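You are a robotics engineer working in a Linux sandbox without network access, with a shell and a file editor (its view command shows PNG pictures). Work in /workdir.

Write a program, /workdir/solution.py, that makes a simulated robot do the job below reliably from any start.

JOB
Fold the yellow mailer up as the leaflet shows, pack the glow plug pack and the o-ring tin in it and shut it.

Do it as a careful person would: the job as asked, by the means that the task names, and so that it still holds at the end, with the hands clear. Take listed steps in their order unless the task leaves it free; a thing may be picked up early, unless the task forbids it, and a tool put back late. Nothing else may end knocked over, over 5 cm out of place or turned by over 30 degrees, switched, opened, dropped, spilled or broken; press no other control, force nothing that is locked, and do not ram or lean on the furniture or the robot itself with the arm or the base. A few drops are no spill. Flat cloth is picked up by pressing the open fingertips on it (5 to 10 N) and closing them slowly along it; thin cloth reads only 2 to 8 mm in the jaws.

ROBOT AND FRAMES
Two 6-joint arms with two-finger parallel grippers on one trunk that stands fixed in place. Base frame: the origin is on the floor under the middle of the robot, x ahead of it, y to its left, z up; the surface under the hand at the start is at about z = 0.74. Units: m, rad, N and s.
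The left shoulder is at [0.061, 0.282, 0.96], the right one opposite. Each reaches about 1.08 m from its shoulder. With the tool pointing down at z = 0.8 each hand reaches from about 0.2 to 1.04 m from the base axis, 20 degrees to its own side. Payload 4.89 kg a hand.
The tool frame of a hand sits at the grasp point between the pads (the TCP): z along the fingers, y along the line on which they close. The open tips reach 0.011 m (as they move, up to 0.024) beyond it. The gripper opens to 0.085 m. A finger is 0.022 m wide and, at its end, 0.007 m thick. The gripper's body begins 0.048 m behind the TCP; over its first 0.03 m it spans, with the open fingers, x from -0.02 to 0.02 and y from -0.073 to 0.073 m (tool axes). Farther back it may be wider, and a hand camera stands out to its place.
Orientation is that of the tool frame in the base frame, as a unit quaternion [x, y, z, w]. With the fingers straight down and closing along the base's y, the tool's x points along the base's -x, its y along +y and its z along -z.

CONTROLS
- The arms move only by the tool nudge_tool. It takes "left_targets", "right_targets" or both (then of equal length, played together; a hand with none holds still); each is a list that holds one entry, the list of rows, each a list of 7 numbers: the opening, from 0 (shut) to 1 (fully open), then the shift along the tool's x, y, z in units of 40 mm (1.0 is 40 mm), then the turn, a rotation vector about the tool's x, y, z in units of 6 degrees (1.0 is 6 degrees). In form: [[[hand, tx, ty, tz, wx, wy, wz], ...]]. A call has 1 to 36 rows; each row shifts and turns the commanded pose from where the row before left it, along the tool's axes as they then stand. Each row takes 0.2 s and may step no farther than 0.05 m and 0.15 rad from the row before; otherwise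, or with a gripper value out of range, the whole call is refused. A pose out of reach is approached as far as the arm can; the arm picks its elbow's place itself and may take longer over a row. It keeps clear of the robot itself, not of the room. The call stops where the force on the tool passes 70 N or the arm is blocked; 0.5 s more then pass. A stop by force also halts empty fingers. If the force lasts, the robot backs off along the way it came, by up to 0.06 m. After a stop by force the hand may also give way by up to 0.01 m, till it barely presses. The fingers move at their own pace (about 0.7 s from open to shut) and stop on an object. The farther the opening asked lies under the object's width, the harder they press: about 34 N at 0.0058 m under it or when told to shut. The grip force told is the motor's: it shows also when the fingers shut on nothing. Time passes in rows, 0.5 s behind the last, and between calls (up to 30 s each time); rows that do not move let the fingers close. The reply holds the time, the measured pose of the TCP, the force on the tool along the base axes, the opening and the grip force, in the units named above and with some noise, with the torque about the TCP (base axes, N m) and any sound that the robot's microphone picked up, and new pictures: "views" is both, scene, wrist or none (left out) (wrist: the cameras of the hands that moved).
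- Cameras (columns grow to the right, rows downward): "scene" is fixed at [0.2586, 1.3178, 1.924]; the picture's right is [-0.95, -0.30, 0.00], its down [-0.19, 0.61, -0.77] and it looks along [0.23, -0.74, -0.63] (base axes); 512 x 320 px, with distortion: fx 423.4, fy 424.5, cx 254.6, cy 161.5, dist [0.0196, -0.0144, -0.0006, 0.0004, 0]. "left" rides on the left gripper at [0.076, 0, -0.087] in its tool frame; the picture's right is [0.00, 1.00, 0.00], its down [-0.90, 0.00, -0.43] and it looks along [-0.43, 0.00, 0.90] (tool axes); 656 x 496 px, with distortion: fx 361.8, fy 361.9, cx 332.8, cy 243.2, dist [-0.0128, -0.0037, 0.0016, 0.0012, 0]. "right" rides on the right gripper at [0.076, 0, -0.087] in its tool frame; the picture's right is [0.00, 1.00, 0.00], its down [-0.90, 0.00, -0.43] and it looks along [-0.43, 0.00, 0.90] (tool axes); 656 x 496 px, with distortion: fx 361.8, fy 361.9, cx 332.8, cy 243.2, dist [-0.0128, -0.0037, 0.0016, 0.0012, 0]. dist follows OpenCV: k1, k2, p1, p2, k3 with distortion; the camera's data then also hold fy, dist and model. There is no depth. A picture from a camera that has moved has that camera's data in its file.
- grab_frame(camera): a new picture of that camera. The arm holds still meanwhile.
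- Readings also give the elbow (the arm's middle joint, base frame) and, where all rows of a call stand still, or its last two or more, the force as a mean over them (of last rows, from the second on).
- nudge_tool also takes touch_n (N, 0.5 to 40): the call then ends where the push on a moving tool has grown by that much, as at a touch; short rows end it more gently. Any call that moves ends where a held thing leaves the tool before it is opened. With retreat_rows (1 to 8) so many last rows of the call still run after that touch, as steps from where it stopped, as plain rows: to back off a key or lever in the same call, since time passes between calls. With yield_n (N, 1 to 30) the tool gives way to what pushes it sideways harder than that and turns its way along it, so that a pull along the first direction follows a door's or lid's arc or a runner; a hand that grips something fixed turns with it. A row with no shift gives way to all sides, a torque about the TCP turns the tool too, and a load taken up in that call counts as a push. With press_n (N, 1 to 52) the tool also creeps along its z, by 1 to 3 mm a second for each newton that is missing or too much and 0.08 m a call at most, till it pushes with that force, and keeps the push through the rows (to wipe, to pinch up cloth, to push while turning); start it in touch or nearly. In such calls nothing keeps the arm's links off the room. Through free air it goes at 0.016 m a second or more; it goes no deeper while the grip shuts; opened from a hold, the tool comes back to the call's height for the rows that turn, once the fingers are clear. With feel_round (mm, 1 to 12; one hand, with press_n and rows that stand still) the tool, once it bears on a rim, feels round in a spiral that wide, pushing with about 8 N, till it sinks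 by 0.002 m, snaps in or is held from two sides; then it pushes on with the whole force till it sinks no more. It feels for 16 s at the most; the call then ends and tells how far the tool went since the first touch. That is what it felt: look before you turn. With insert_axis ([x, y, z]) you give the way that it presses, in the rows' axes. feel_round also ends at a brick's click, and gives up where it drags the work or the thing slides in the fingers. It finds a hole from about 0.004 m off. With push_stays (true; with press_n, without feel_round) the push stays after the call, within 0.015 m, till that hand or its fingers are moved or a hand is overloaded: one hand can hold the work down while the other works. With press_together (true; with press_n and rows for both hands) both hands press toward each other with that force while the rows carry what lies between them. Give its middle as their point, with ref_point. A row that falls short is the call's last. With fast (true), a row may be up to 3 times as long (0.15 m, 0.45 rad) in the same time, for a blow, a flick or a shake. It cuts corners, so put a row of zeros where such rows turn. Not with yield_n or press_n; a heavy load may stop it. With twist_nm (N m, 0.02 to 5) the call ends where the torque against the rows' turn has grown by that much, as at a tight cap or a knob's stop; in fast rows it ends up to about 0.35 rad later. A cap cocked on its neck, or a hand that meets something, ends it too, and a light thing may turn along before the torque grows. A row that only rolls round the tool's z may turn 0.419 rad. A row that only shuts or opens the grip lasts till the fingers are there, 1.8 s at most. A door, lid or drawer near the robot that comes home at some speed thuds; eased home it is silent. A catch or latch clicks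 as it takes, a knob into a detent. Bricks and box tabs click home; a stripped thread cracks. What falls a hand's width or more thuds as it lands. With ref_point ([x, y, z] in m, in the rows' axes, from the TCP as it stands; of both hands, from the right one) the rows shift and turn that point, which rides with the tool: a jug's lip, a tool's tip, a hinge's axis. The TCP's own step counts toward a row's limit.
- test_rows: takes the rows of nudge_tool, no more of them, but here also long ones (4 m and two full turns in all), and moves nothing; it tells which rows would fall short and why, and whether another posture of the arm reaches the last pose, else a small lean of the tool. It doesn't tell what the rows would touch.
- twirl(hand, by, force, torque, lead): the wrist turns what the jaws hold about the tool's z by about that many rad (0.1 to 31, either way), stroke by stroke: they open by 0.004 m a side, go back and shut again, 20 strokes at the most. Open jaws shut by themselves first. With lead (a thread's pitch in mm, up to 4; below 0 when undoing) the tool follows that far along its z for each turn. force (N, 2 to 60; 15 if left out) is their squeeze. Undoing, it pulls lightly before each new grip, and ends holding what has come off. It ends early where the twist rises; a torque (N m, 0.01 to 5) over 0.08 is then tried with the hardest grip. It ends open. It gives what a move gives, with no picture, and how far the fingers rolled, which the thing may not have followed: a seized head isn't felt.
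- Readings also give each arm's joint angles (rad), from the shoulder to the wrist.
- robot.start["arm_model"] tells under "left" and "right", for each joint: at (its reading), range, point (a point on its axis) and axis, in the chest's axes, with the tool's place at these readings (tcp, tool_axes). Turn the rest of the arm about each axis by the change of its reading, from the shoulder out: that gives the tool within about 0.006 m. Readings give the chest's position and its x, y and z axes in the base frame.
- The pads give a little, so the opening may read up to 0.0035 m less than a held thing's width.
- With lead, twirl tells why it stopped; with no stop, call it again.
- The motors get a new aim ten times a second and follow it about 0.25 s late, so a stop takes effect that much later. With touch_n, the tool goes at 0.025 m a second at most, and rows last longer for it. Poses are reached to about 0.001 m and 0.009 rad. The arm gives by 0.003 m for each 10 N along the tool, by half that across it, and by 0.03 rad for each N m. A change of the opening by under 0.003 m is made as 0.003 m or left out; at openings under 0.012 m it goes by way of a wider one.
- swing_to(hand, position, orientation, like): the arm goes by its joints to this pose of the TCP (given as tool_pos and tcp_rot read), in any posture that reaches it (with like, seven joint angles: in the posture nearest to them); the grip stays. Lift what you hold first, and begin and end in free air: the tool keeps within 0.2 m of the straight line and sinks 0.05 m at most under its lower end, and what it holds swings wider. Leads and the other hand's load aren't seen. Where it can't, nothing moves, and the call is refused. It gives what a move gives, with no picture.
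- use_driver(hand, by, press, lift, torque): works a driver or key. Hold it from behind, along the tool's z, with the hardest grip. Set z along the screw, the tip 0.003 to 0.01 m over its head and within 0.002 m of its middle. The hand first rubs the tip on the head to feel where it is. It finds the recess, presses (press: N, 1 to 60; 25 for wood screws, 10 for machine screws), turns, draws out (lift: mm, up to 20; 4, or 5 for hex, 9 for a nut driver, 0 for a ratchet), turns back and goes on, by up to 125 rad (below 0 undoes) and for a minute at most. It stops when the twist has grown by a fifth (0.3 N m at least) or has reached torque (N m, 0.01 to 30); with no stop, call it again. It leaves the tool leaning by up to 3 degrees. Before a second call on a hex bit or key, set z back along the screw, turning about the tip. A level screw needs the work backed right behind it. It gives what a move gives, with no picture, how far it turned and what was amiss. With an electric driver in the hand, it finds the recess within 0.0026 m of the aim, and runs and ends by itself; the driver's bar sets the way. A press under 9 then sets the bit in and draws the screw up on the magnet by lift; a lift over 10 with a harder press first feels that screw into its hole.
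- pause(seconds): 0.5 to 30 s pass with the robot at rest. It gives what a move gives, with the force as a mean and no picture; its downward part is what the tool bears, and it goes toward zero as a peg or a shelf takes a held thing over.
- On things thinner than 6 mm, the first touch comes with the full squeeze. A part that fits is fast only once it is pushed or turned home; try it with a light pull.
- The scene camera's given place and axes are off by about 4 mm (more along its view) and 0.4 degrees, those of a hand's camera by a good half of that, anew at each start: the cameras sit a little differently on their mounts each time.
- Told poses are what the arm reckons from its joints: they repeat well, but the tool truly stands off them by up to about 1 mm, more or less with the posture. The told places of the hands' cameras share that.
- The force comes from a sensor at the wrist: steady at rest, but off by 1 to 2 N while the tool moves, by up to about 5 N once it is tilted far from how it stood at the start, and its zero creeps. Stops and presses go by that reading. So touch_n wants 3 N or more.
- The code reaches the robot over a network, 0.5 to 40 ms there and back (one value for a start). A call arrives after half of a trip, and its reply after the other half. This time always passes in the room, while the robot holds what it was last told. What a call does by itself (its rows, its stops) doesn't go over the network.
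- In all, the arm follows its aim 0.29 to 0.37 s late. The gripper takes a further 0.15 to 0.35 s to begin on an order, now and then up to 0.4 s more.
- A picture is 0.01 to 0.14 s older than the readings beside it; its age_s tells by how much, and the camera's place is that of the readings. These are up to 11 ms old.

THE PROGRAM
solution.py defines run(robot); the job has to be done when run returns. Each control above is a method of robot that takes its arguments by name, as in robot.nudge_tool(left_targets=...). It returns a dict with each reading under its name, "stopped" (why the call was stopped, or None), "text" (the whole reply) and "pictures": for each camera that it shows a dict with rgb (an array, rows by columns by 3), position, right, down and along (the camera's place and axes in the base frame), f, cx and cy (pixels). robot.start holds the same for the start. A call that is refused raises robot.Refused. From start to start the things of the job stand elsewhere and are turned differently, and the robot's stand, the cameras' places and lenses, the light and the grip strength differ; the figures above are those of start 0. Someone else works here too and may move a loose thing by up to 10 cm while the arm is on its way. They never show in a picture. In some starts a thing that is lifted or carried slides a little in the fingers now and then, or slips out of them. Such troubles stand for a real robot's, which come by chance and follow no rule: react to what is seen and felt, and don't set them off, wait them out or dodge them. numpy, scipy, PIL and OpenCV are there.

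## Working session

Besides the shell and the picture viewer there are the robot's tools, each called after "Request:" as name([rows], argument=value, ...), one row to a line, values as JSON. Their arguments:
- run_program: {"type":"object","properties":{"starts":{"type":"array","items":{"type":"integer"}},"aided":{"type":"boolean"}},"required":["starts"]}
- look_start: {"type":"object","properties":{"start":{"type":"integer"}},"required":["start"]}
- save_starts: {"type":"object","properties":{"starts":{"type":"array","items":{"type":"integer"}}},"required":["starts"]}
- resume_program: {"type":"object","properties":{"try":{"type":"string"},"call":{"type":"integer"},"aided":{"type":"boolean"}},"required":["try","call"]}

Start 0 reads:
clock: 0.0
left_tool_pos: [0.6732, 0.2892, 1.0075]
left_tcp_rot: [0.0, 1.0, 0.0, 0.0]
left_contact_force: [0.0, 0.0, 0.0]
left_wrist_torque: [0.0, 0.0, 0.0]
left_width: 0.0852
left_gripper_force: 0.1
left_joint angles: [-0.005, 0.328, 0.0, 1.534, 1.862, 1.571, -0.005]
left_elbow: [0.1971, 0.414, 1.3619]
right_tool_pos: [0.6104, -0.2918, 0.9931]
right_tcp_rot: [0.0, 1.0, 0.0, 0.0]
right_contact_force: [0.0, 0.0, 0.0]
right_wrist_torque: [0.0, 0.0, 0.0]
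right_width: 0.0852
right_gripper_force: 0.0
right_joint angles: [-0.01, 0.197, 0.0, 1.742, 1.939, 1.571, -0.01]
right_elbow: [0.1441, -0.4138, 1.3769]
chest position: [0.0002, -0.0, 0.9599]
chest axes: [[1.0, 0.0, 0.0], [0.0, 1.0, 0.0], [0.0, 0.0, 1.0]]
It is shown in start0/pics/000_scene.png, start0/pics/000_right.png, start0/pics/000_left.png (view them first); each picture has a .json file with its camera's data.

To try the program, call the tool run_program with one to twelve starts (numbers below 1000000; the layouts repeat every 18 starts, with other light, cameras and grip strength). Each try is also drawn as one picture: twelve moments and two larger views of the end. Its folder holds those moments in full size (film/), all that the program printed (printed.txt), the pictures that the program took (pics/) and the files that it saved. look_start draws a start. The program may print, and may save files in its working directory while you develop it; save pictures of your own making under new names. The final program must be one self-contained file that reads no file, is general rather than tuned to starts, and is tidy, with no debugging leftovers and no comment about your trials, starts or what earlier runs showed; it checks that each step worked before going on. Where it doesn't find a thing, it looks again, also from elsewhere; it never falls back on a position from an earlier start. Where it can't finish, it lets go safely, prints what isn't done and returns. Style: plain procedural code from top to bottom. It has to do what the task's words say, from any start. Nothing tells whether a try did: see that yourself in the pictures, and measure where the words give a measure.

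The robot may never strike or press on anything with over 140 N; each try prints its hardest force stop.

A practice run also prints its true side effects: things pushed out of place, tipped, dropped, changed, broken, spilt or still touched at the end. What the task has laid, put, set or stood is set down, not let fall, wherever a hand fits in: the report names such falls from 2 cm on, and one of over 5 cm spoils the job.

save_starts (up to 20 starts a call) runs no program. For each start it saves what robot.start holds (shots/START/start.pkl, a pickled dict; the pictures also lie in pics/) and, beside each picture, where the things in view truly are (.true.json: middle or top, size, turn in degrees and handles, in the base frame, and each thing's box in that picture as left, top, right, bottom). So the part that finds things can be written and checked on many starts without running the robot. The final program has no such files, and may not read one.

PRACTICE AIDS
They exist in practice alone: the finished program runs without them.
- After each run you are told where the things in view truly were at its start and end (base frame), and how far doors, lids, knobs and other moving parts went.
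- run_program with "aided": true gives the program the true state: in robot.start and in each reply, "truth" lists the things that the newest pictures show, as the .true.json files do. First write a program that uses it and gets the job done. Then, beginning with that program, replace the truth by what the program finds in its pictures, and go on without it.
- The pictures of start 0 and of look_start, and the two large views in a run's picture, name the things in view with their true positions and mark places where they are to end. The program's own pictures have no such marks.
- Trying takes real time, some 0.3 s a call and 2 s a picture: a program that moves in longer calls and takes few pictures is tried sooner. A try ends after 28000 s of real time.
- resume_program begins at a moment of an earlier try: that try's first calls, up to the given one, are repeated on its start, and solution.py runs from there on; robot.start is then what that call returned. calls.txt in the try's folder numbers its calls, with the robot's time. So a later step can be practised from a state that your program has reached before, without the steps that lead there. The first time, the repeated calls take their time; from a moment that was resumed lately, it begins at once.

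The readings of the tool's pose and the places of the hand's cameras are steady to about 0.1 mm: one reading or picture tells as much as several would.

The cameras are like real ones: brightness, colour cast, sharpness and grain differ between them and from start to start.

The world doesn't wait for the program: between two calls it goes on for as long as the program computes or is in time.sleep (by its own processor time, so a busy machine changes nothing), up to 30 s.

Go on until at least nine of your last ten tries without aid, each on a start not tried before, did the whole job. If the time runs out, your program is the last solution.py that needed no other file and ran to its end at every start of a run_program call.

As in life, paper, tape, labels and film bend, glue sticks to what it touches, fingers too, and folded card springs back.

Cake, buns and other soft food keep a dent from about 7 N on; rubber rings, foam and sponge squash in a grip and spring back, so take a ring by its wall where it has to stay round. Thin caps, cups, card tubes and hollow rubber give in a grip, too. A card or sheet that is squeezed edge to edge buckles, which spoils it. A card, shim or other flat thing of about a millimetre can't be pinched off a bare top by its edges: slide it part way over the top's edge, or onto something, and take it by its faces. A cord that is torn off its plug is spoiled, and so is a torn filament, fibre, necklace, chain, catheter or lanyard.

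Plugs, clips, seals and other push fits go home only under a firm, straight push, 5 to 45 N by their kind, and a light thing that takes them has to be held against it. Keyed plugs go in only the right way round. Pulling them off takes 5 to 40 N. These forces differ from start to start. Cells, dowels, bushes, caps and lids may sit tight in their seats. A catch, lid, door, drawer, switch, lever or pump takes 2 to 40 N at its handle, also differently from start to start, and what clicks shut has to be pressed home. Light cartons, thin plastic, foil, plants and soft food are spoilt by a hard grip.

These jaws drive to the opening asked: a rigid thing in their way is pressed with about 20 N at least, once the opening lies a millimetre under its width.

```bash
cd /workdir; ls -laR . | head -50; cat start0/pics/*.json; nproc; free -g; python3 -c "import cv2, scipy, numpy; print(cv2.__version__, scipy.__version__, numpy.__version__)"; pip list 2>/dev/null
```

```text
.:
total 16
drwxr-xr-x  4 agent agent 4096 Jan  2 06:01 .
drwxr-xr-x 22 root  root  4096 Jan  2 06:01 ..
drwxr-xr-x  2 agent agent 4096 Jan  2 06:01 pics
drwxr-xr-x  3 agent agent 4096 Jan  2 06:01 start0

./pics:
total 8
drwxr-xr-x 2 agent agent 4096 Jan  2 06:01 .
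drwxr-xr-x 4 agent agent 4096 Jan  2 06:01 ..

./start0:
total 12
drwxr-xr-x 3 agent agent 4096 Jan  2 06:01 .
drwxr-xr-x 4 agent agent 4096 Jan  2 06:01 ..
drwxr-xr-x 2 agent agent 4096 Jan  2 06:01 pics

./start0/pics:
total 1108
drwxr-xr-x 2 agent agent   4096 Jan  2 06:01 .
drwxr-xr-x 3 agent agent   4096 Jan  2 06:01 ..
-rw-r--r-- 1 agent agent    274 Jan  1  1970 000_left.json
-rw-r--r-- 1 agent agent 405593 Jan  1  1970 000_left.png
-rw-r--r-- 1 agent agent    272 Jan  1  1970 000_right.json
-rw-r--r-- 1 agent agent 426284 Jan  1  1970 000_right.png
-rw-r--r-- 1 agent agent    276 Jan  1  1970 000_scene.json
-rw-r--r-- 1 agent agent 273909 Jan  1  1970 000_scene.png
{"position": [0.5983, 0.2888, 1.0933], "right": [-0.0004, 1.0, 0.0004], "down": [0.9034, 0.0002, 0.4289], "along": [0.4289, 0.0005, -0.9034], "f": 361.8, "cx": 332.8, "cy": 243.2, "fy": 361.9, "dist": [-0.0128, -0.0037, 0.0016, 0.0012, 0], "model": "radial", "age_s": 0.053}{"position": [0.5348, -0.2915, 1.0805], "right": [0.0005, 1.0, 0.0003], "down": [0.9034, -0.0006, 0.4287], "along": [0.4287, 0.0, -0.9034], "f": 361.8, "cx": 332.8, "cy": 243.2, "fy": 361.9, "dist": [-0.0128, -0.0037, 0.0016, 0.0012, 0], "model": "radial", "age_s": 0.029}{"position": [0.2586, 1.3178, 1.924], "right": [-0.9546, -0.2979, 0.0], "down": [-0.1889, 0.6052, -0.7733], "along": [0.2304, -0.7382, -0.634], "f": 423.4, "cx": 254.6, "cy": 161.5, "fy": 424.5, "dist": [0.0196, -0.0144, -0.0006, 0.0004, 0], "model": "radial", "age_s": 0.048}2
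               total        used        free      shared  buff/cache   available
Mem:               3           0           3           0           0           3
Swap:              0           0           0
4.12.0 1.16.1 2.3.5
```

View /workdir/start0/pics/000_scene.png

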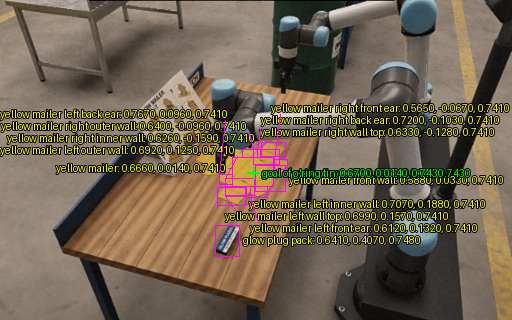

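View /workdir/start0/pics/000_left.png

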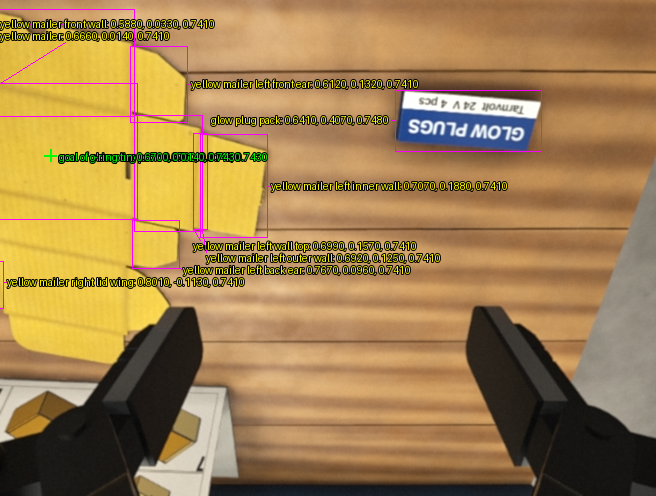

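View /workdir/start0/pics/000_right.png

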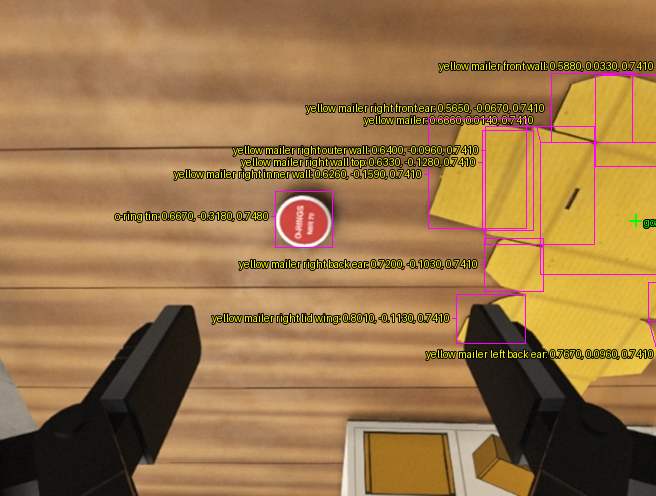

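Request:
save_starts(starts=[0,1,2,3,4,5,6,7,8,9,10,11,12,13,14,15,16,17])

```text
shots/0: start.pkl, pics/000_scene.true.json, pics/000_right.true.json, pics/000_left.true.json
shots/1: start.pkl, pics/000_scene.true.json, pics/000_right.true.json, pics/000_left.true.json
shots/2: start.pkl, pics/000_scene.true.json, pics/000_right.true.json, pics/000_left.true.json
shots/3: start.pkl, pics/000_scene.true.json, pics/000_right.true.json, pics/000_left.true.json
shots/4: start.pkl, pics/000_scene.true.json, pics/000_right.true.json, pics/000_left.true.json
shots/5: start.pkl, pics/000_scene.true.json, pics/000_right.true.json, pics/000_left.true.json
shots/6: start.pkl, pics/000_scene.true.json, pics/000_right.true.json, pics/000_left.true.json
shots/7: start.pkl, pics/000_scene.true.json, pics/000_right.true.json, pics/000_left.true.json
shots/8: start.pkl, pics/000_scene.true.json, pics/000_right.true.json, pics/000_left.true.json
shots/9: start.pkl, pics/000_scene.true.json, pics/000_right.true.json, pics/000_left.true.json
shots/10: start.pkl, pics/000_scene.true.json, pics/000_right.true.json, pics/000_left.true.json
shots/11: start.pkl, pics/000_scene.true.json, pics/000_right.true.json, pics/000_left.true.json
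shots/12: start.pkl, pics/000_scene.true.json, pics/000_right.true.json, pics/000_left.true.json
shots/13: start.pkl, pics/000_scene.true.json, pics/000_right.true.json, pics/000_left.true.json
shots/14: start.pkl, pics/000_scene.true.json, pics/000_right.true.json, pics/000_left.true.json
shots/15: start.pkl, pics/000_scene.true.json, pics/000_right.true.json, pics/000_left.true.json
shots/16: start.pkl, pics/000_scene.true.json, pics/000_right.true.json, pics/000_left.true.json
shots/17: start.pkl, pics/000_scene.true.json, pics/000_right.true.json, pics/000_left.true.json
```

```bash
cd /workdir; ls shots/0 shots/0/pics; cat shots/0/pics/000_scene.true.json; echo; cat shots/0/pics/000_left.true.json; echo; python3 -c "
import pickle
d=pickle.load(open('shots/0/start.pkl','rb'))
for k,v in d.items():
    if k=='pictures':
        for c,p in v.items(): print(c,{a:(b if a!='rgb' else b.shape) for a,b in p.items()})
    else: print(k,':',v)
"
```

```text
shots/0:
pics
start.pkl

shots/0/pics:
000_left.json
000_left.png
000_left.true.json
000_right.json
000_right.png
000_right.true.json
000_scene.json
000_scene.png
000_scene.true.json
{"time_s": 0.0, "things": [{"name": "yellow mailer", "centre": [0.666, 0.014, 0.741], "size": [0.166, 0.103, 0.003], "yaw": -103.0, "tilt": 0, "foot_top_z": [0.74, 0.743], "box": [232, 157, 273, 186]}, {"name": "glow plug pack", "centre": [0.641, 0.407, 0.748], "size": [0.118, 0.042, 0.017], "yaw": -94.0, "tilt": 0, "foot_top_z": [0.74, 0.757], "box": [215, 225, 239, 256]}, {"name": "yellow mailer inside", "top": [0.67, 0.014, 0.743], "size": [0.122, 0.076], "yaw": -103.0}, {"name": "o-ring tin", "centre": [0.667, -0.318, 0.748], "size": [0.054, 0.054, 0.017], "yaw": 173.0, "tilt": 0, "foot_top_z": [0.74, 0.757]}, {"name": "yellow mailer right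 inner wall", "centre": [0.626, -0.159, 0.741], "handles": [[0.621, -0.18, 0.741]], "moves": "turns", "axis": [-0.97, 0.23, 0.0], "pivot": [0.632, -0.131, 0.741], "now": -0.0, "shut_open": [90.0, 0.0], "box": [261, 142, 285, 156]}, {"name": "yellow mailer left inner wall", "centre": [0.707, 0.188, 0.741], "handles": [[0.711, 0.208, 0.741]], "moves": "turns", "axis": [0.97, -0.23, 0.0], "pivot": [0.7, 0.16, 0.741], "now": -0.0, "shut_open": [90.0, 0.0], "box": [217, 187, 245, 205]}, {"name": "yellow mailer left wall top", "centre": [0.699, 0.157, 0.741], "moves": "turns", "axis": [0.97, -0.23, 0.0], "pivot": [0.698, 0.153, 0.741], "now": -0.0, "shut_open": [90.0, 0.0], "box": [225, 186, 246, 196]}, {"name": "yellow mailer right wall top", "centre": [0.633, -0.128, 0.741], "moves": "turns", "axis": [-0.97, 0.23, 0.0], "pivot": [0.634, -0.124, 0.741], "now": -0.0, "shut_open": [90.0, 0.0], "box": [260, 149, 279, 156]}, {"name": "yellow mailer left outer wall", "centre": [0.692, 0.125, 0.741], "moves": "turns", "axis": [0.97, -0.23, 0.0], "pivot": [0.685, 0.096, 0.741], "now": -0.0, "shut_open": [90.0, 0.0], "box": [225, 178, 254, 195]}, {"name": "yellow mailer left front ear", "centre": [0.612, 0.132, 0.741], "handles": [[0.619, 0.148, 0.741]], "moves": "turns", "axis": [0.97, -0.23, 0.0], "pivot": [0.605, 0.111, 0.741], "now": -0.0, "shut_open": [90.0, 0.0], "box": [250, 186, 267, 197]}, {"name": "yellow mailer right outer wall", "centre": [0.64, -0.096, 0.741], "moves": "turns", "axis": [-0.97, 0.23, 0.0], "pivot": [0.647, -0.067, 0.741], "now": -0.0, "shut_open": [90.0, 0.0], "box": [253, 149, 279, 164]}, {"name": "yellow mailer right back ear", "centre": [0.72, -0.103, 0.741], "handles": [[0.713, -0.119, 0.741]], "moves": "turns", "axis": [-0.97, 0.23, 0.0], "pivot": [0.728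, -0.082, 0.741], "now": 0.0, "shut_open": [90.0, 0.0], "box": [242, 149, 257, 157]}, {"name": "yellow mailer right front ear", "centre": [0.565, -0.067, 0.741], "handles": [[0.565, -0.085, 0.741]], "moves": "turns", "axis": [-0.97, 0.23, 0.0], "pivot": [0.568, -0.045, 0.741], "now": -0.0, "shut_open": [90.0, 0.0], "box": [274, 159, 287, 169]}, {"name": "yellow mailer left back ear", "centre": [0.767, 0.096, 0.741], "handles": [[0.767, 0.114, 0.741]], "moves": "turns", "axis": [0.97, -0.23, 0.0], "pivot": [0.764, 0.074, 0.741], "now": 0.0, "shut_open": [90.0, 0.0], "box": [219, 174, 232, 184]}, {"name": "yellow mailer right lid wing", "centre": [0.801, -0.113, 0.741], "handles": [[0.807, -0.135, 0.741]], "moves": "turns", "axis": [-0.97, 0.23, 0.0], "pivot": [0.804, -0.092, 0.741], "now": 0.0, "shut_open": [90.0, 0.0]}, {"name": "yellow mailer front wall", "centre": [0.588, 0.033, 0.741], "moves": "turns", "axis": [0.23, 0.97, 0.0], "pivot": [0.616, 0.026, 0.741], "now": 0.0, "shut_open": [90.0, 0.0], "box": [255, 165, 285, 191]}]}
{"time_s": 0.0, "things": [{"name": "yellow mailer", "centre": [0.666, 0.014, 0.741], "size": [0.166, 0.103, 0.003], "yaw": -103.0, "tilt": 0, "foot_top_z": [0.74, 0.743], "box": [-6, 83, 137, 219]}, {"name": "glow plug pack", "centre": [0.641, 0.407, 0.748], "size": [0.118, 0.042, 0.017], "yaw": -94.0, "tilt": 0, "foot_top_z": [0.74, 0.757], "box": [395, 90, 541, 151]}, {"name": "yellow mailer inside", "top": [0.67, 0.014, 0.743], "size": [0.122, 0.076], "yaw": -103.0}, {"name": "o-ring tin", "centre": [0.667, -0.318, 0.748], "size": [0.054, 0.054, 0.017], "yaw": 173.0, "tilt": 0, "foot_top_z": [0.74, 0.757]}, {"name": "yellow mailer right inner wall", "centre": [0.626, -0.159, 0.741], "handles": [[0.621, -0.18, 0.741]], "moves": "turns", "axis":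 [-0.97, 0.23, 0.0], "pivot": [0.632, -0.131, 0.741], "now": -0.0, "shut_open": [90.0, 0.0]}, {"name": "yellow mailer left inner wall", "centre": [0.707, 0.188, 0.741], "handles": [[0.711, 0.208, 0.741]], "moves": "turns", "axis": [0.97, -0.23, 0.0], "pivot": [0.7, 0.16, 0.741], "now": -0.0, "shut_open": [90.0, 0.0], "box": [200, 134, 267, 237]}, {"name": "yellow mailer left wall top", "centre": [0.699, 0.157, 0.741], "moves": "turns", "axis": [0.97, -0.23, 0.0], "pivot": [0.698, 0.153, 0.741], "now": -0.0, "shut_open": [90.0, 0.0], "box": [193, 133, 207, 229]}, {"name": "yellow mailer right wall top", "centre": [0.633, -0.128, 0.741], "moves": "turns", "axis": [-0.97, 0.23, 0.0], "pivot": [0.634, -0.124, 0.741], "now": -0.0, "shut_open": [90.0, 0.0]}, {"name": "yellow mailer left outer wall", "centre": [0.692, 0.125, 0.741], "moves": "turns", "axis": [0.97, -0.23, 0.0], "pivot": [0.685, 0.096, 0.741], "now": -0.0, "shut_open": [90.0, 0.0], "box": [134, 115, 202, 231]}, {"name": "yellow mailer left front ear", "centre": [0.612, 0.132, 0.741], "handles": [[0.619, 0.148, 0.741]], "moves": "turns", "axis": [0.97, -0.23, 0.0], "pivot": [0.605, 0.111, 0.741], "now": -0.0, "shut_open": [90.0, 0.0], "box": [130, 46, 187, 122]}, {"name": "yellow mailer right outer wall", "centre": [0.64, -0.096, 0.741], "moves": "turns", "axis": [-0.97, 0.23, 0.0], "pivot": [0.647, -0.067, 0.741], "now": -0.0, "shut_open": [90.0, 0.0]}, {"name": "yellow mailer right back ear", "centre": [0.72, -0.103, 0.741], "handles": [[0.713, -0.119, 0.741]], "moves": "turns", "axis": [-0.97, 0.23, 0.0], "pivot": [0.728, -0.082, 0.741], "now": 0.0, "shut_open": [90.0, 0.0]}, {"name": "yellow mailer right front ear", "centre": [0.565, -0.067, 0.741], "handles": [[0.565, -0.085, 0.741]], "moves": "turns", "axis":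 [-0.97, 0.23, 0.0], "pivot": [0.568, -0.045, 0.741], "now": -0.0, "shut_open": [90.0, 0.0]}, {"name": "yellow mailer left back ear", "centre": [0.767, 0.096, 0.741], "handles": [[0.767, 0.114, 0.741]], "moves": "turns", "axis": [0.97, -0.23, 0.0], "pivot": [0.764, 0.074, 0.741], "now": 0.0, "shut_open": [90.0, 0.0], "box": [132, 220, 179, 268]}, {"name": "yellow mailer right lid wing", "centre": [0.801, -0.113, 0.741], "handles": [[0.807, -0.135, 0.741]], "moves": "turns", "axis": [-0.97, 0.23, 0.0], "pivot": [0.804, -0.092, 0.741], "now": 0.0, "shut_open": [90.0, 0.0], "box": [-6, 261, 3, 308]}, {"name": "yellow mailer front wall", "centre": [0.588, 0.033, 0.741], "moves": "turns", "axis": [0.23, 0.97, 0.0], "pivot": [0.616, 0.026, 0.741], "now": 0.0, "shut_open": [90.0, 0.0], "box": [-5, 9, 134, 116]}]}
stopped : None
text : clock: 0.0
left_tool_pos: [0.6732, 0.2892, 1.0075]
left_tcp_rot: [0.0, 1.0, 0.0, 0.0]
left_contact_force: [0.0, 0.0, 0.0]
left_wrist_torque: [0.0, 0.0, 0.0]
left_width: 0.0852
left_gripper_force: 0.1
left_joint angles: [-0.005, 0.328, 0.0, 1.534, 1.862, 1.571, -0.005]
left_elbow: [0.1971, 0.414, 1.3619]
right_tool_pos: [0.6104, -0.2918, 0.9931]
right_tcp_rot: [0.0, 1.0, 0.0, 0.0]
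right_contact_force: [0.0, 0.0, 0.0]
right_wrist_torque: [0.0, 0.0, 0.0]
right_width: 0.0852
right_gripper_force: 0.0
right_joint angles: [-0.01, 0.197, 0.0, 1.742, 1.939, 1.571, -0.01]
right_elbow: [0.1441, -0.4138, 1.3769]
chest position: [0.0002, -0.0, 0.9599]
chest axes: [[1.0, 0.0, 0.0], [0.0, 1.0, 0.0], [0.0, 0.0, 1.0]]
clock : 0.0
left_tool_pos : [0.6732, 0.2892, 1.0075]
left_tcp_rot : [0.0, 1.0, 0.0, 0.0]
left_contact_force : [0.0, 0.0, 0.0]
left_wrist_torque : [0.0, 0.0, 0.0]
left_width : 0.0852
left_gripper_force : 0.1
left_joint angles : [-0.005, 0.328, 0.0, 1.534, 1.862, 1.571, -0.005]
left_elbow : [0.1971, 0.414, 1.3619]
right_tool_pos : [0.6104, -0.2918, 0.9931]
right_tcp_rot : [0.0, 1.0, 0.0, 0.0]
right_contact_force : [0.0, 0.0, 0.0]
right_wrist_torque : [0.0, 0.0, 0.0]
right_width : 0.0852
right_gripper_force : 0.0
right_joint angles : [-0.01, 0.197, 0.0, 1.742, 1.939, 1.571, -0.01]
right_elbow : [0.1441, -0.4138, 1.3769]
chest position : [0.0002, -0.0, 0.9599]
chest axes : [[1.0, 0.0, 0.0], [0.0, 1.0, 0.0], [0.0, 0.0, 1.0]]
scene {'position': array([0.2586, 1.3178, 1.924 ]), 'right': array([-0.9546, -0.2979,  0.    ]), 'down': array([-0.1889,  0.6052, -0.7733]), 'along': array([ 0.2304, -0.7382, -0.634 ]), 'f': 423.4, 'cx': 254.6, 'cy': 161.5, 'fy': 424.5, 'dist': array([ 0.0196, -0.0144, -0.0006,  0.0004,  0.    ]), 'model': 'radial', 'age_s': 0.048, 'rgb': (320, 512, 3)}
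right {'position': array([ 0.5348, -0.2915,  1.0805]), 'right': array([5.e-04, 1.e+00, 3.e-04]), 'down': array([ 9.034e-01, -6.000e-04,  4.287e-01]), 'along': array([ 0.4287,  0.    , -0.9034]), 'f': 361.8, 'cx': 332.8, 'cy': 243.2, 'fy': 361.9, 'dist': array([-0.0128, -0.0037,  0.0016,  0.0012,  0.    ]), 'model': 'radial', 'age_s': 0.029, 'rgb': (496, 656, 3)}
left {'position': array([0.5983, 0.2888, 1.0933]), 'right': array([-4.e-04,  1.e+00,  4.e-04]), 'down': array([9.034e-01, 2.000e-04, 4.289e-01]), 'along': array([ 4.289e-01,  5.000e-04, -9.034e-01]), 'f': 361.8, 'cx': 332.8, 'cy': 243.2, 'fy': 361.9, 'dist': array([-0.0128, -0.0037,  0.0016,  0.0012,  0.    ]), 'model': 'radial', 'age_s': 0.053, 'rgb': (496, 656, 3)}
arm_model : {'left': {'at': [-0.00576, 0.32882, 0.0, 1.53345, 1.86174, 1.57062, -0.00559], 'range': [[-2.96706, 2.96706], [-1.65806, 1.95477], [0.0, 0.0], [0.03491, 2.86234], [-1.15192, 4.76475], [-2.96706, 2.96706], [-3.05433, 3.05433]], 'point': [[0.06, 0.42, 0.0], [0.0608, 0.282, 0.0], [0.0608, 0.282, 0.0], [0.1973, 0.4138, 0.4022], [0.5727, 0.416, 0.2896], [0.5735, 0.289, 0.2896], [0.6734, 0.2895, 0.1895]], 'axis': [[0.0, 0.0, -1.0], [-0.0058, 1.0, 0.0], [0.0, 0.0, 0.0], [-0.0058, 1.0, 0.0], [0.0058, -1.0, 0.0], [1.0, 0.0058, -0.0005], [0.0005, 0.0002, 1.0]], 'slides': [False, False, False, False, False, False, False], 'tcp': [0.6733, 0.2895, 0.0475], 'tool_axes': [[-1.0, -0.0001, 0.0005], [-0.0001, 1.0, -0.0002], [-0.0005, -0.0002, -1.0]]}, 'right': {'at': [-0.01065, 0.19775, 0.0, 1.74254, 1.93976, 1.57097, -0.00995], 'range': [[-2.96706, 2.96706], [-1.65806, 1.95477], [0.0, 0.0], [0.03491, 2.86234], [-1.15192, 4.76475], [-2.96706, 2.96706], [-3.05433, 3.05433]], 'point': [[0.06, -0.42, 0.0], [0.0615, -0.282, 0.0], [0.0615, -0.282, 0.0], [0.1436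, -0.4139, 0.4167], [0.5091, -0.4178, 0.2752], [0.5105, -0.2908, 0.2752], [0.6104, -0.2919, 0.1751]], 'axis': [[0.0, 0.0, 1.0], [0.0106, 0.9999, 0.0], [0.0, 0.0, 0.0], [0.0106, 0.9999, 0.0], [-0.0106, -0.9999, 0.0], [-0.9999, 0.0106, 0.0006], [-0.0006, -0.0001, -1.0]], 'slides': [False, False, False, False, False, False, False], 'tcp': [0.6103, -0.2919, 0.0331], 'tool_axes': [[-1.0, 0.0007, 0.0006], [0.0007, 1.0, -0.0001], [-0.0006, -0.0001, -1.0]]}}
```

```bash
cd /workdir; mkdir -p tmp; python3 -c "
import json,pickle
import numpy as np
for s in range(18):
    T={}
    for c in ['scene','left','right']:
        for t in json.load(open(f'shots/{s}/pics/000_{c}.true.json'))['things']: T[t['name']]=t
    d=pickle.load(open(f'shots/{s}/start.pkl','rb'))
    print(s,len(T),d['left_tool_pos'],d['right_tool_pos'],d['chest position'])
    for n,t in T.items():
        if 'size' in t: print('   ',n,t.get('centre',t.get('top')),t['size'],t['yaw'])
import cv2
for c in ['scene','left','right']:
    im=[cv2.imread(f'shots/{s}/pics/000_{c}.png') for s in range(18)]
    if c!='scene': im=[cv2.resize(i,(492,372)) for i in im]
    for k in range(2):
        cv2.imwrite(f'tmp/m_{c}{k}.png',np.vstack([np.hstack(im[k*9+i*3:k*9+i*3+3]) for i in range(3)]))
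"
```

```text
0 16 [0.6732, 0.2892, 1.0075] [0.6104, -0.2918, 0.9931] [0.0002, -0.0, 0.9599]
    yellow mailer [0.666, 0.014, 0.741] [0.166, 0.103, 0.003] -103.0
    glow plug pack [0.641, 0.407, 0.748] [0.118, 0.042, 0.017] -94.0
    yellow mailer inside [0.67, 0.014, 0.743] [0.122, 0.076] -103.0
    o-ring tin [0.667, -0.318, 0.748] [0.054, 0.054, 0.017] 173.0
1 14 [0.5865, 0.3076, 1.0282] [0.4045, -0.6092, 1.0093] [-0.0, 0.0001, 0.9601]
    yellow mailer [0.625, 0.003, 0.741] [0.166, 0.103, 0.003] -66.0
    glow plug pack [0.643, 0.298, 0.748] [0.118, 0.042, 0.017] -25.0
    yellow mailer inside [0.629, 0.005, 0.743] [0.122, 0.076] -66.0
    o-ring tin [0.738, -0.268, 0.748] [0.054, 0.054, 0.017] 80.0
2 16 [0.5703, 0.2659, 1.0394] [0.5995, -0.2753, 0.9825] [0.0, 0.0, 0.9599]
    yellow mailer [0.774, -0.042, 0.741] [0.166, 0.103, 0.003] -28.0
    glow plug pack [0.842, 0.278, 0.748] [0.118, 0.042, 0.017] 177.0
    yellow mailer inside [0.776, -0.039, 0.743] [0.122, 0.076] -28.0
    o-ring tin [0.583, -0.308, 0.748] [0.054, 0.054, 0.017] -119.0
3 16 [0.5374, 0.16, 1.0037] [0.5213, -0.3175, 1.0451] [-0.0001, -0.0001, 0.9599]
    yellow mailer [0.633, -0.12, 0.741] [0.166, 0.103, 0.003] -104.0
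    glow plug pack [0.718, 0.223, 0.748] [0.118, 0.042, 0.017] 102.0
    yellow mailer inside [0.637, -0.121, 0.743] [0.122, 0.076] -104.0
    o-ring tin [0.532, -0.498, 0.748] [0.054, 0.054, 0.017] -88.0
4 16 [0.5328, 0.3064, 0.9776] [0.6798, -0.1554, 0.9942] [0.0, 0.0001, 0.9599]
    yellow mailer [0.61, 0.107, 0.741] [0.166, 0.103, 0.003] -71.0
    glow plug pack [0.666, 0.419, 0.748] [0.118, 0.042, 0.017] -97.0
    yellow mailer inside [0.614, 0.108, 0.743] [0.122, 0.076] -71.0
    o-ring tin [0.603, -0.162, 0.748] [0.054, 0.054, 0.017] 78.0
    leaflet [0.946, -0.125, 0.873] [0.42, 0.193, 0.265] -105.0
5 16 [0.6537, 0.3093, 1.0356] [0.5321, -0.1768, 1.0084] [0.0, -0.0, 0.9599]
    yellow mailer [0.752, -0.023, 0.741] [0.166, 0.103, 0.003] -56.0
    glow plug pack [0.845, 0.436, 0.748] [0.118, 0.042, 0.017] 34.0
    yellow mailer inside [0.756, -0.021, 0.743] [0.122, 0.076] -56.0
    o-ring tin [0.734, -0.261, 0.748] [0.054, 0.054, 0.017] 47.0
6 16 [0.5774, 0.2339, 1.0273] [0.6437, -0.3107, 1.0436] [0.0001, 0.0001, 0.9599]
    yellow mailer [0.767, -0.021, 0.741] [0.166, 0.103, 0.003] 172.0
    glow plug pack [0.697, 0.412, 0.748] [0.118, 0.042, 0.017] -169.0
    yellow mailer inside [0.766, -0.025, 0.743] [0.122, 0.076] 172.0
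    o-ring tin [0.779, -0.341, 0.748] [0.054, 0.054, 0.017] 34.0
7 16 [0.6514, 0.332, 1.0827] [0.5862, -0.1305, 1.0057] [-0.0, -0.0001, 0.9601]
    yellow mailer [0.611, 0.102, 0.741] [0.166, 0.103, 0.003] -101.0
    glow plug pack [0.716, 0.431, 0.748] [0.118, 0.042, 0.017] -72.0
    yellow mailer inside [0.615, 0.101, 0.743] [0.122, 0.076] -101.0
    o-ring tin [0.728, -0.199, 0.748] [0.054, 0.054, 0.017] 113.0
8 13 [0.4101, 0.5671, 1.0822] [0.6273, -0.4392, 1.029] [0.0001, -0.0002, 0.9601]
    yellow mailer [0.603, -0.12, 0.741] [0.166, 0.103, 0.003] -95.0
    glow plug pack [0.822, 0.186, 0.748] [0.118, 0.042, 0.017] -43.0
    yellow mailer inside [0.607, -0.12, 0.743] [0.122, 0.076] -95.0
    o-ring tin [0.73, -0.315, 0.748] [0.054, 0.054, 0.017] -41.0
9 16 [0.6306, 0.1672, 1.0446] [0.6584, -0.3582, 0.9741] [-0.0001, -0.0002, 0.96]
    yellow mailer [0.696, -0.153, 0.741] [0.166, 0.103, 0.003] -13.0
    glow plug pack [0.553, 0.292, 0.748] [0.118, 0.042, 0.017] 155.0
    yellow mailer inside [0.697, -0.149, 0.743] [0.122, 0.076] -13.0
    o-ring tin [0.779, -0.377, 0.748] [0.054, 0.054, 0.017] 47.0
10 7 [0.5163, 0.2203, 1.0597] [0.4034, -0.6368, 0.975] [0.0001, -0.0002, 0.9598]
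    yellow mailer [0.808, -0.043, 0.741] [0.166, 0.103, 0.003] -175.0
    glow plug pack [0.744, 0.255, 0.748] [0.118, 0.042, 0.017] -31.0
    yellow mailer inside [0.809, -0.047, 0.743] [0.122, 0.076] -175.0
    o-ring tin [0.823, -0.404, 0.748] [0.054, 0.054, 0.017] -94.0
11 16 [0.6989, 0.3382, 1.0136] [0.6182, -0.2183, 0.996] [0.0, -0.0001, 0.9601]
    yellow mailer [0.614, 0.056, 0.741] [0.166, 0.103, 0.003] -108.0
    glow plug pack [0.672, 0.321, 0.748] [0.118, 0.042, 0.017] 4.0
    yellow mailer inside [0.618, 0.055, 0.743] [0.122, 0.076] -108.0
    o-ring tin [0.578, -0.255, 0.748] [0.054, 0.054, 0.017] 176.0
12 16 [0.5853, 0.316, 1.0516] [0.6301, -0.1847, 1.0489] [-0.0001, 0.0001, 0.9599]
    yellow mailer [0.615, 0.136, 0.741] [0.166, 0.103, 0.003] -170.0
    glow plug pack [0.583, 0.387, 0.748] [0.118, 0.042, 0.017] -159.0
    yellow mailer inside [0.616, 0.132, 0.743] [0.122, 0.076] -170.0
    o-ring tin [0.73, -0.175, 0.748] [0.054, 0.054, 0.017] -130.0
13 16 [0.5765, 0.2552, 1.012] [0.6742, -0.3364, 0.9813] [0.0001, -0.0, 0.96]
    yellow mailer [0.689, 0.016, 0.741] [0.166, 0.103, 0.003] 78.0
    glow plug pack [0.737, 0.244, 0.748] [0.118, 0.042, 0.017] 162.0
    yellow mailer inside [0.685, 0.017, 0.743] [0.122, 0.076] 78.0
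    o-ring tin [0.652, -0.337, 0.748] [0.054, 0.054, 0.017] 94.0
14 16 [0.5344, 0.1687, 1.0691] [0.5138, -0.2237, 1.0785] [-0.0001, -0.0001, 0.96]
    yellow mailer [0.748, 0.013, 0.741] [0.166, 0.103, 0.003] 119.0
    glow plug pack [0.623, 0.302, 0.748] [0.118, 0.042, 0.017] -10.0
    yellow mailer inside [0.745, 0.011, 0.743] [0.122, 0.076] 119.0
    o-ring tin [0.782, -0.321, 0.748] [0.054, 0.054, 0.017] -117.0
15 16 [0.4973, 0.3589, 1.0817] [0.5532, -0.0929, 1.0787] [-0.0002, 0.0001, 0.9599]
    yellow mailer [0.759, 0.137, 0.741] [0.166, 0.103, 0.003] 86.0
    glow plug pack [0.665, 0.439, 0.748] [0.118, 0.042, 0.017] 56.0
    yellow mailer inside [0.755, 0.137, 0.743] [0.122, 0.076] 86.0
    o-ring tin [0.697, -0.168, 0.748] [0.054, 0.054, 0.017] 117.0
16 16 [0.4988, 0.2563, 1.0557] [0.7008, -0.3454, 1.0509] [-0.0, -0.0001, 0.9598]
    yellow mailer [0.612, 0.0, 0.741] [0.166, 0.103, 0.003] -89.0
    glow plug pack [0.701, 0.25, 0.748] [0.118, 0.042, 0.017] -83.0
    yellow mailer inside [0.616, 0.0, 0.743] [0.122, 0.076] -89.0
    o-ring tin [0.539, -0.286, 0.748] [0.054, 0.054, 0.017] -61.0
17 16 [0.5556, 0.0694, 1.0821] [0.5334, -0.3219, 1.0663] [0.0, 0.0002, 0.9599]
    yellow mailer [0.659, -0.109, 0.741] [0.166, 0.103, 0.003] 70.0
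    glow plug pack [0.712, 0.124, 0.748] [0.118, 0.042, 0.017] -15.0
    yellow mailer inside [0.656, -0.107, 0.743] [0.122, 0.076] 70.0
    o-ring tin [0.657, -0.434, 0.748] [0.054, 0.054, 0.017] 169.0
```

View /workdir/tmp/m_scene0.png

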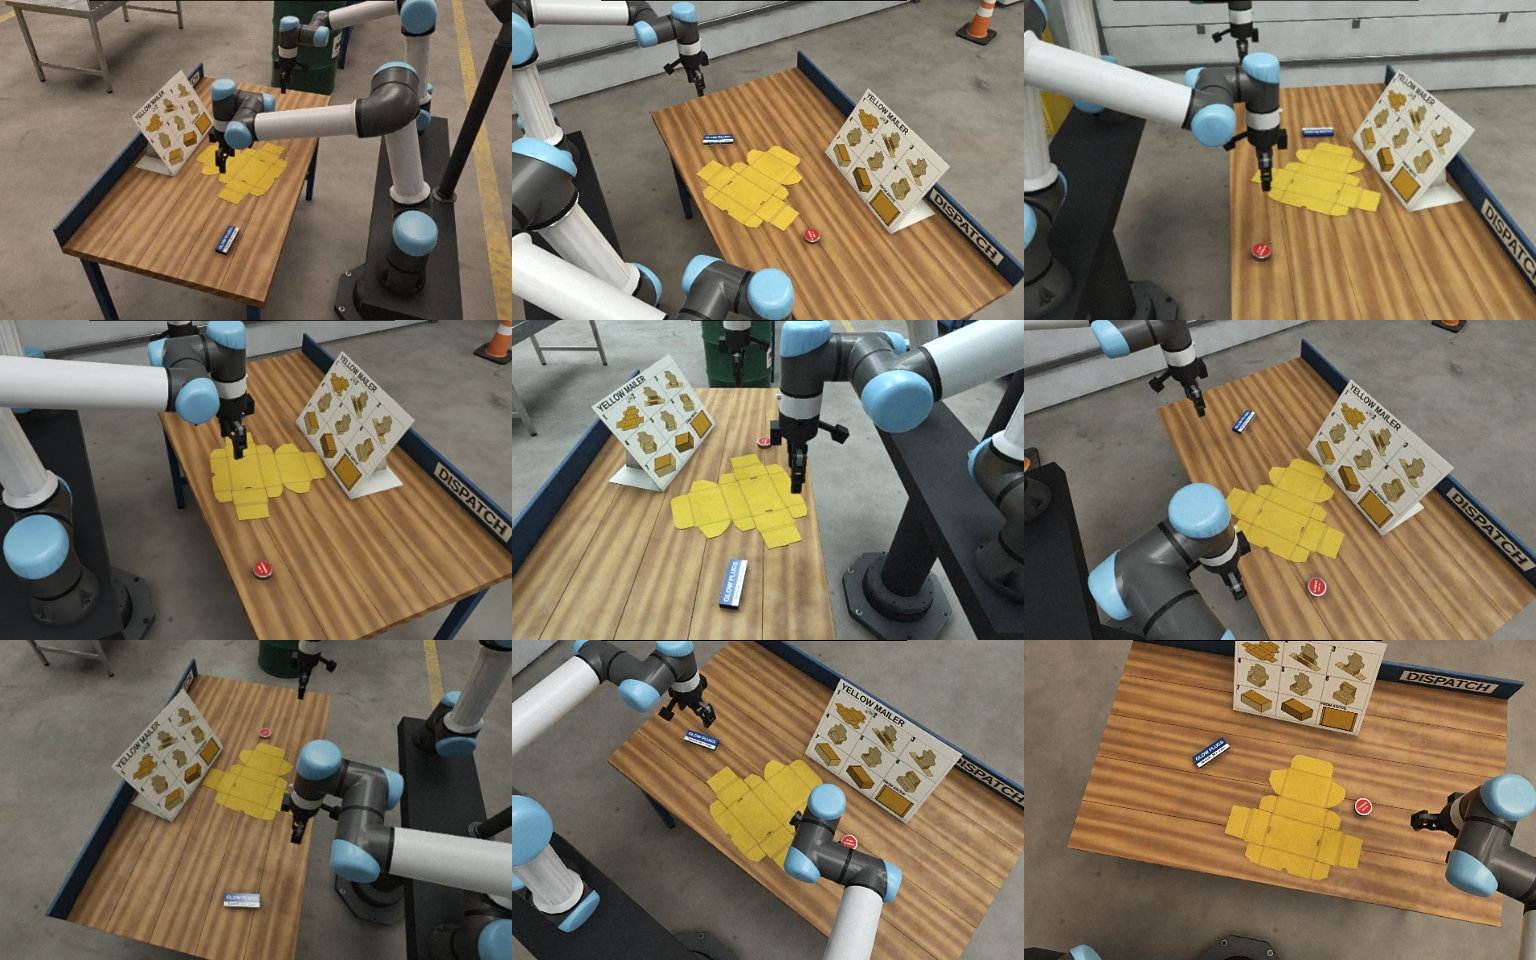

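View /workdir/tmp/m_left0.png

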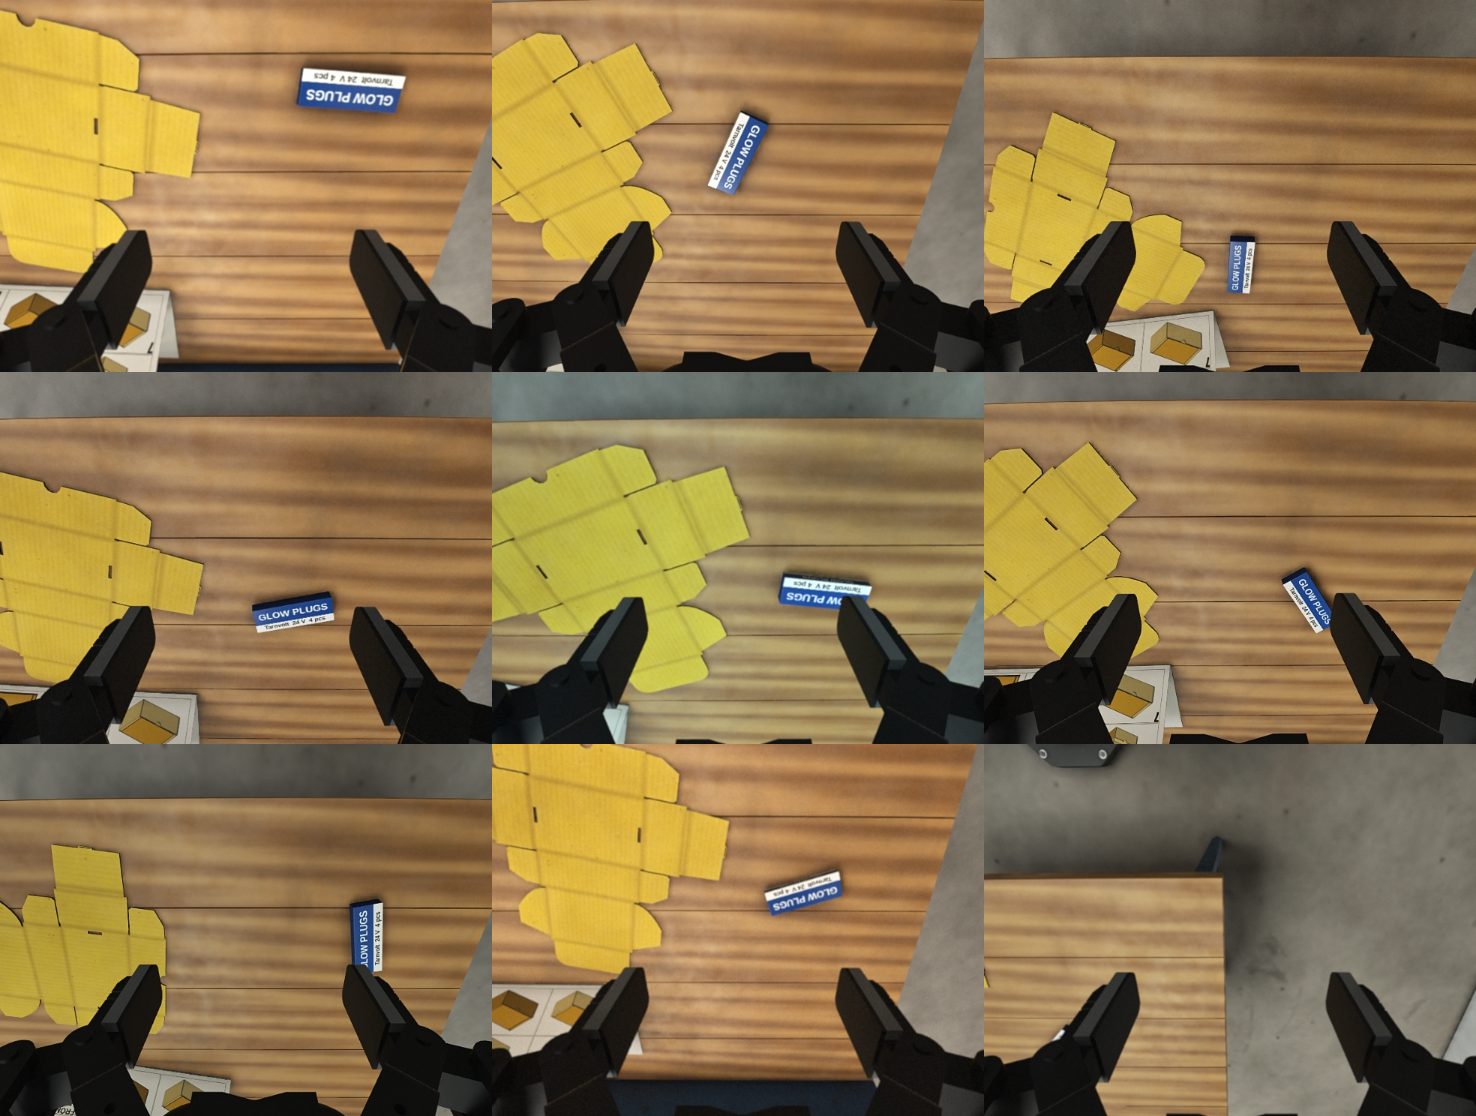

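View /workdir/tmp/m_scene1.png

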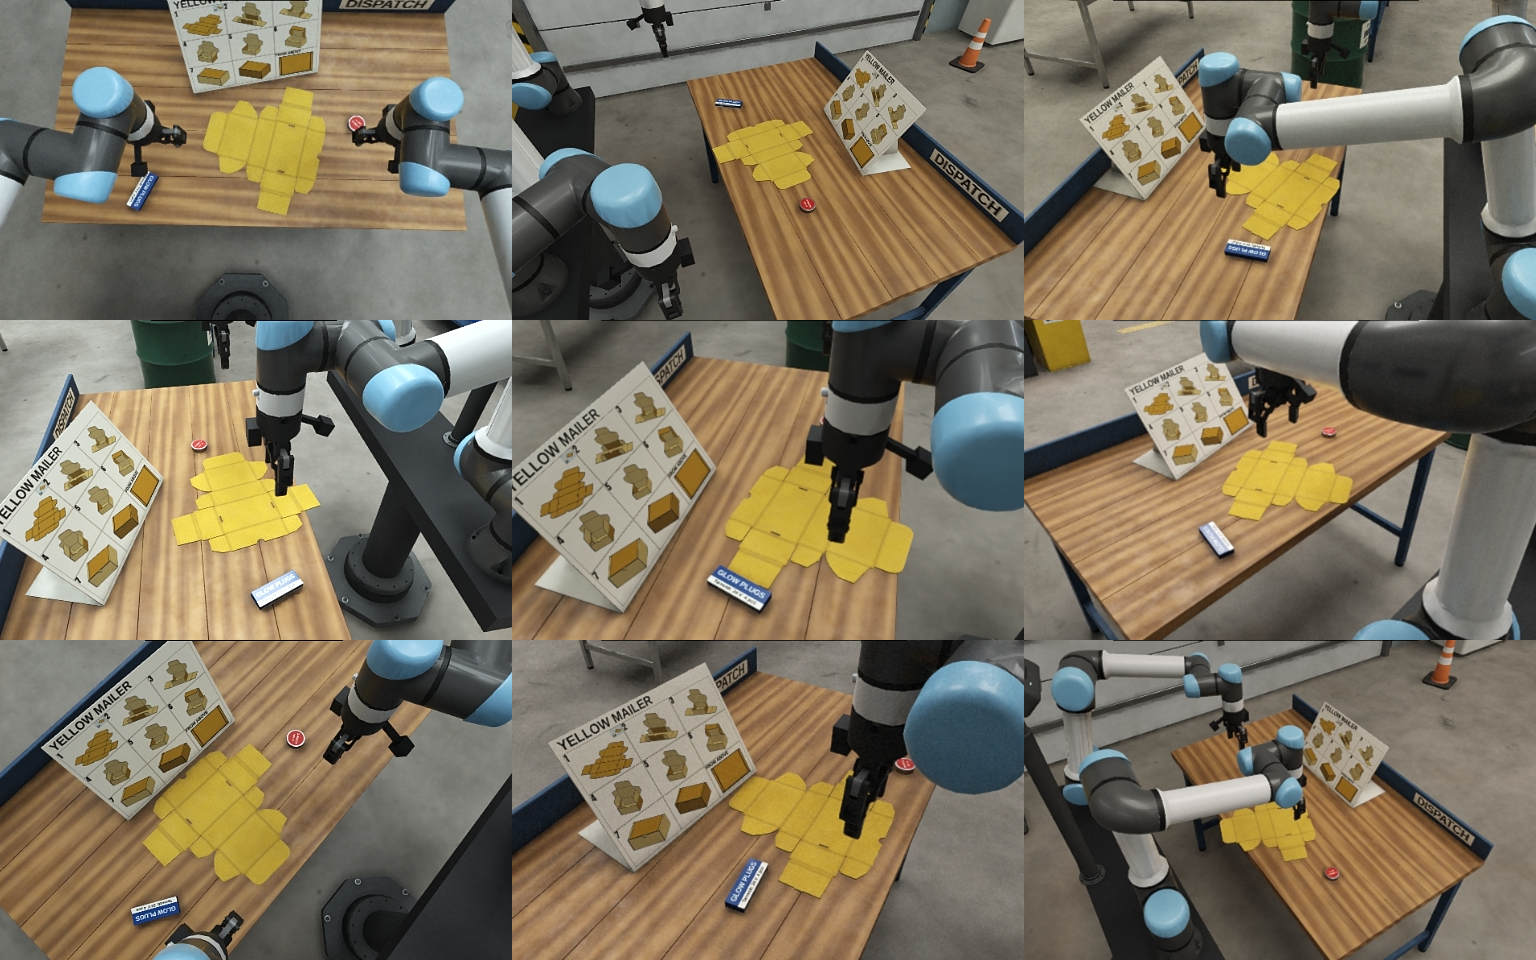

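```bash
cd /workdir; cat > lib0.py <<'EOF'
import numpy as np, cv2
from scipy.spatial.transform import Rotation as Rot

def pose(st, h):
    return np.array(st[h+'_tool_pos'], float), Rot.from_quat(st[h+'_tcp_rot']).as_matrix()

def frame(z, y):
    z = np.array(z, float); z /= np.linalg.norm(z)
    y = np.array(y, float); y -= z * (y @ z); y /= np.linalg.norm(y)
    return np.column_stack([np.cross(y, z), y, z])

def rows_to(p0, R0, p1, R1, op, step=0.04, ang=0.13):
    rv = Rot.from_matrix(R0.T @ R1).as_rotvec()
    n = max(1, int(np.ceil(max(np.linalg.norm(p1 - p0) / step, np.linalg.norm(rv) / ang))))
    rows = []; R = R0
    for i in range(n):
        rows.append([op] + list(R.T @ (p1 - p0) / n / 0.04) + list(rv / n / np.radians(6)))
        R = R @ Rot.from_rotvec(rv / n).as_matrix()
    return rows

def go(robot, st, h, p, R, op, **kw):
    p0, R0 = pose(st, h)
    rows = rows_to(p0, R0, np.array(p, float), R, op)
    for i in range(0, len(rows), 36):
        st = robot.nudge_tool(**{h + '_targets': [rows[i:i+36]]}, **kw)
    return st
EOF
cat lib0.py > solution.py; cat >> solution.py <<'EOF'

def run(robot):
    st = robot.start
    print(st.get('truth'))
    # start 4: leaflet at (0.946,-0.125,0.873) yaw -105
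    n = np.array([np.cos(np.radians(-15)), np.sin(np.radians(-15)), 0])
    c = np.array([0.946, -0.125, 0.873])
    side = np.cross([0,0,1], n)
    for d, off, dz in [(0.30, 0, 0), (0.17, 0.12, 0.03), (0.17, -0.12, 0.03), (0.17,0.0,0.03)]:
        along = n * np.cos(0.6) - np.array([0, 0, np.sin(0.6)])
        cam = c - along * d + side * off + np.array([0,0,dz])
        # tool z is 25.4 deg below the camera axis
        pitch = 0.6 + np.radians(25.4)
        z = n * np.cos(pitch) - np.array([0, 0, np.sin(pitch)])
        R = frame(z, -side)
        p = cam - R @ np.array([0.076, 0, -0.087])
        try:
            st = robot.swing_to(hand='right', position=list(p), orientation=list(Rot.from_matrix(R).as_quat()))
        except robot.Refused as e:
            print('refused', e); continue
        print(st['text'])
        st2 = robot.grab_frame(camera='right')
        print(st2.keys())
    robot.grab_frame(camera='scene')
EOF
```

```text
(no output)
```

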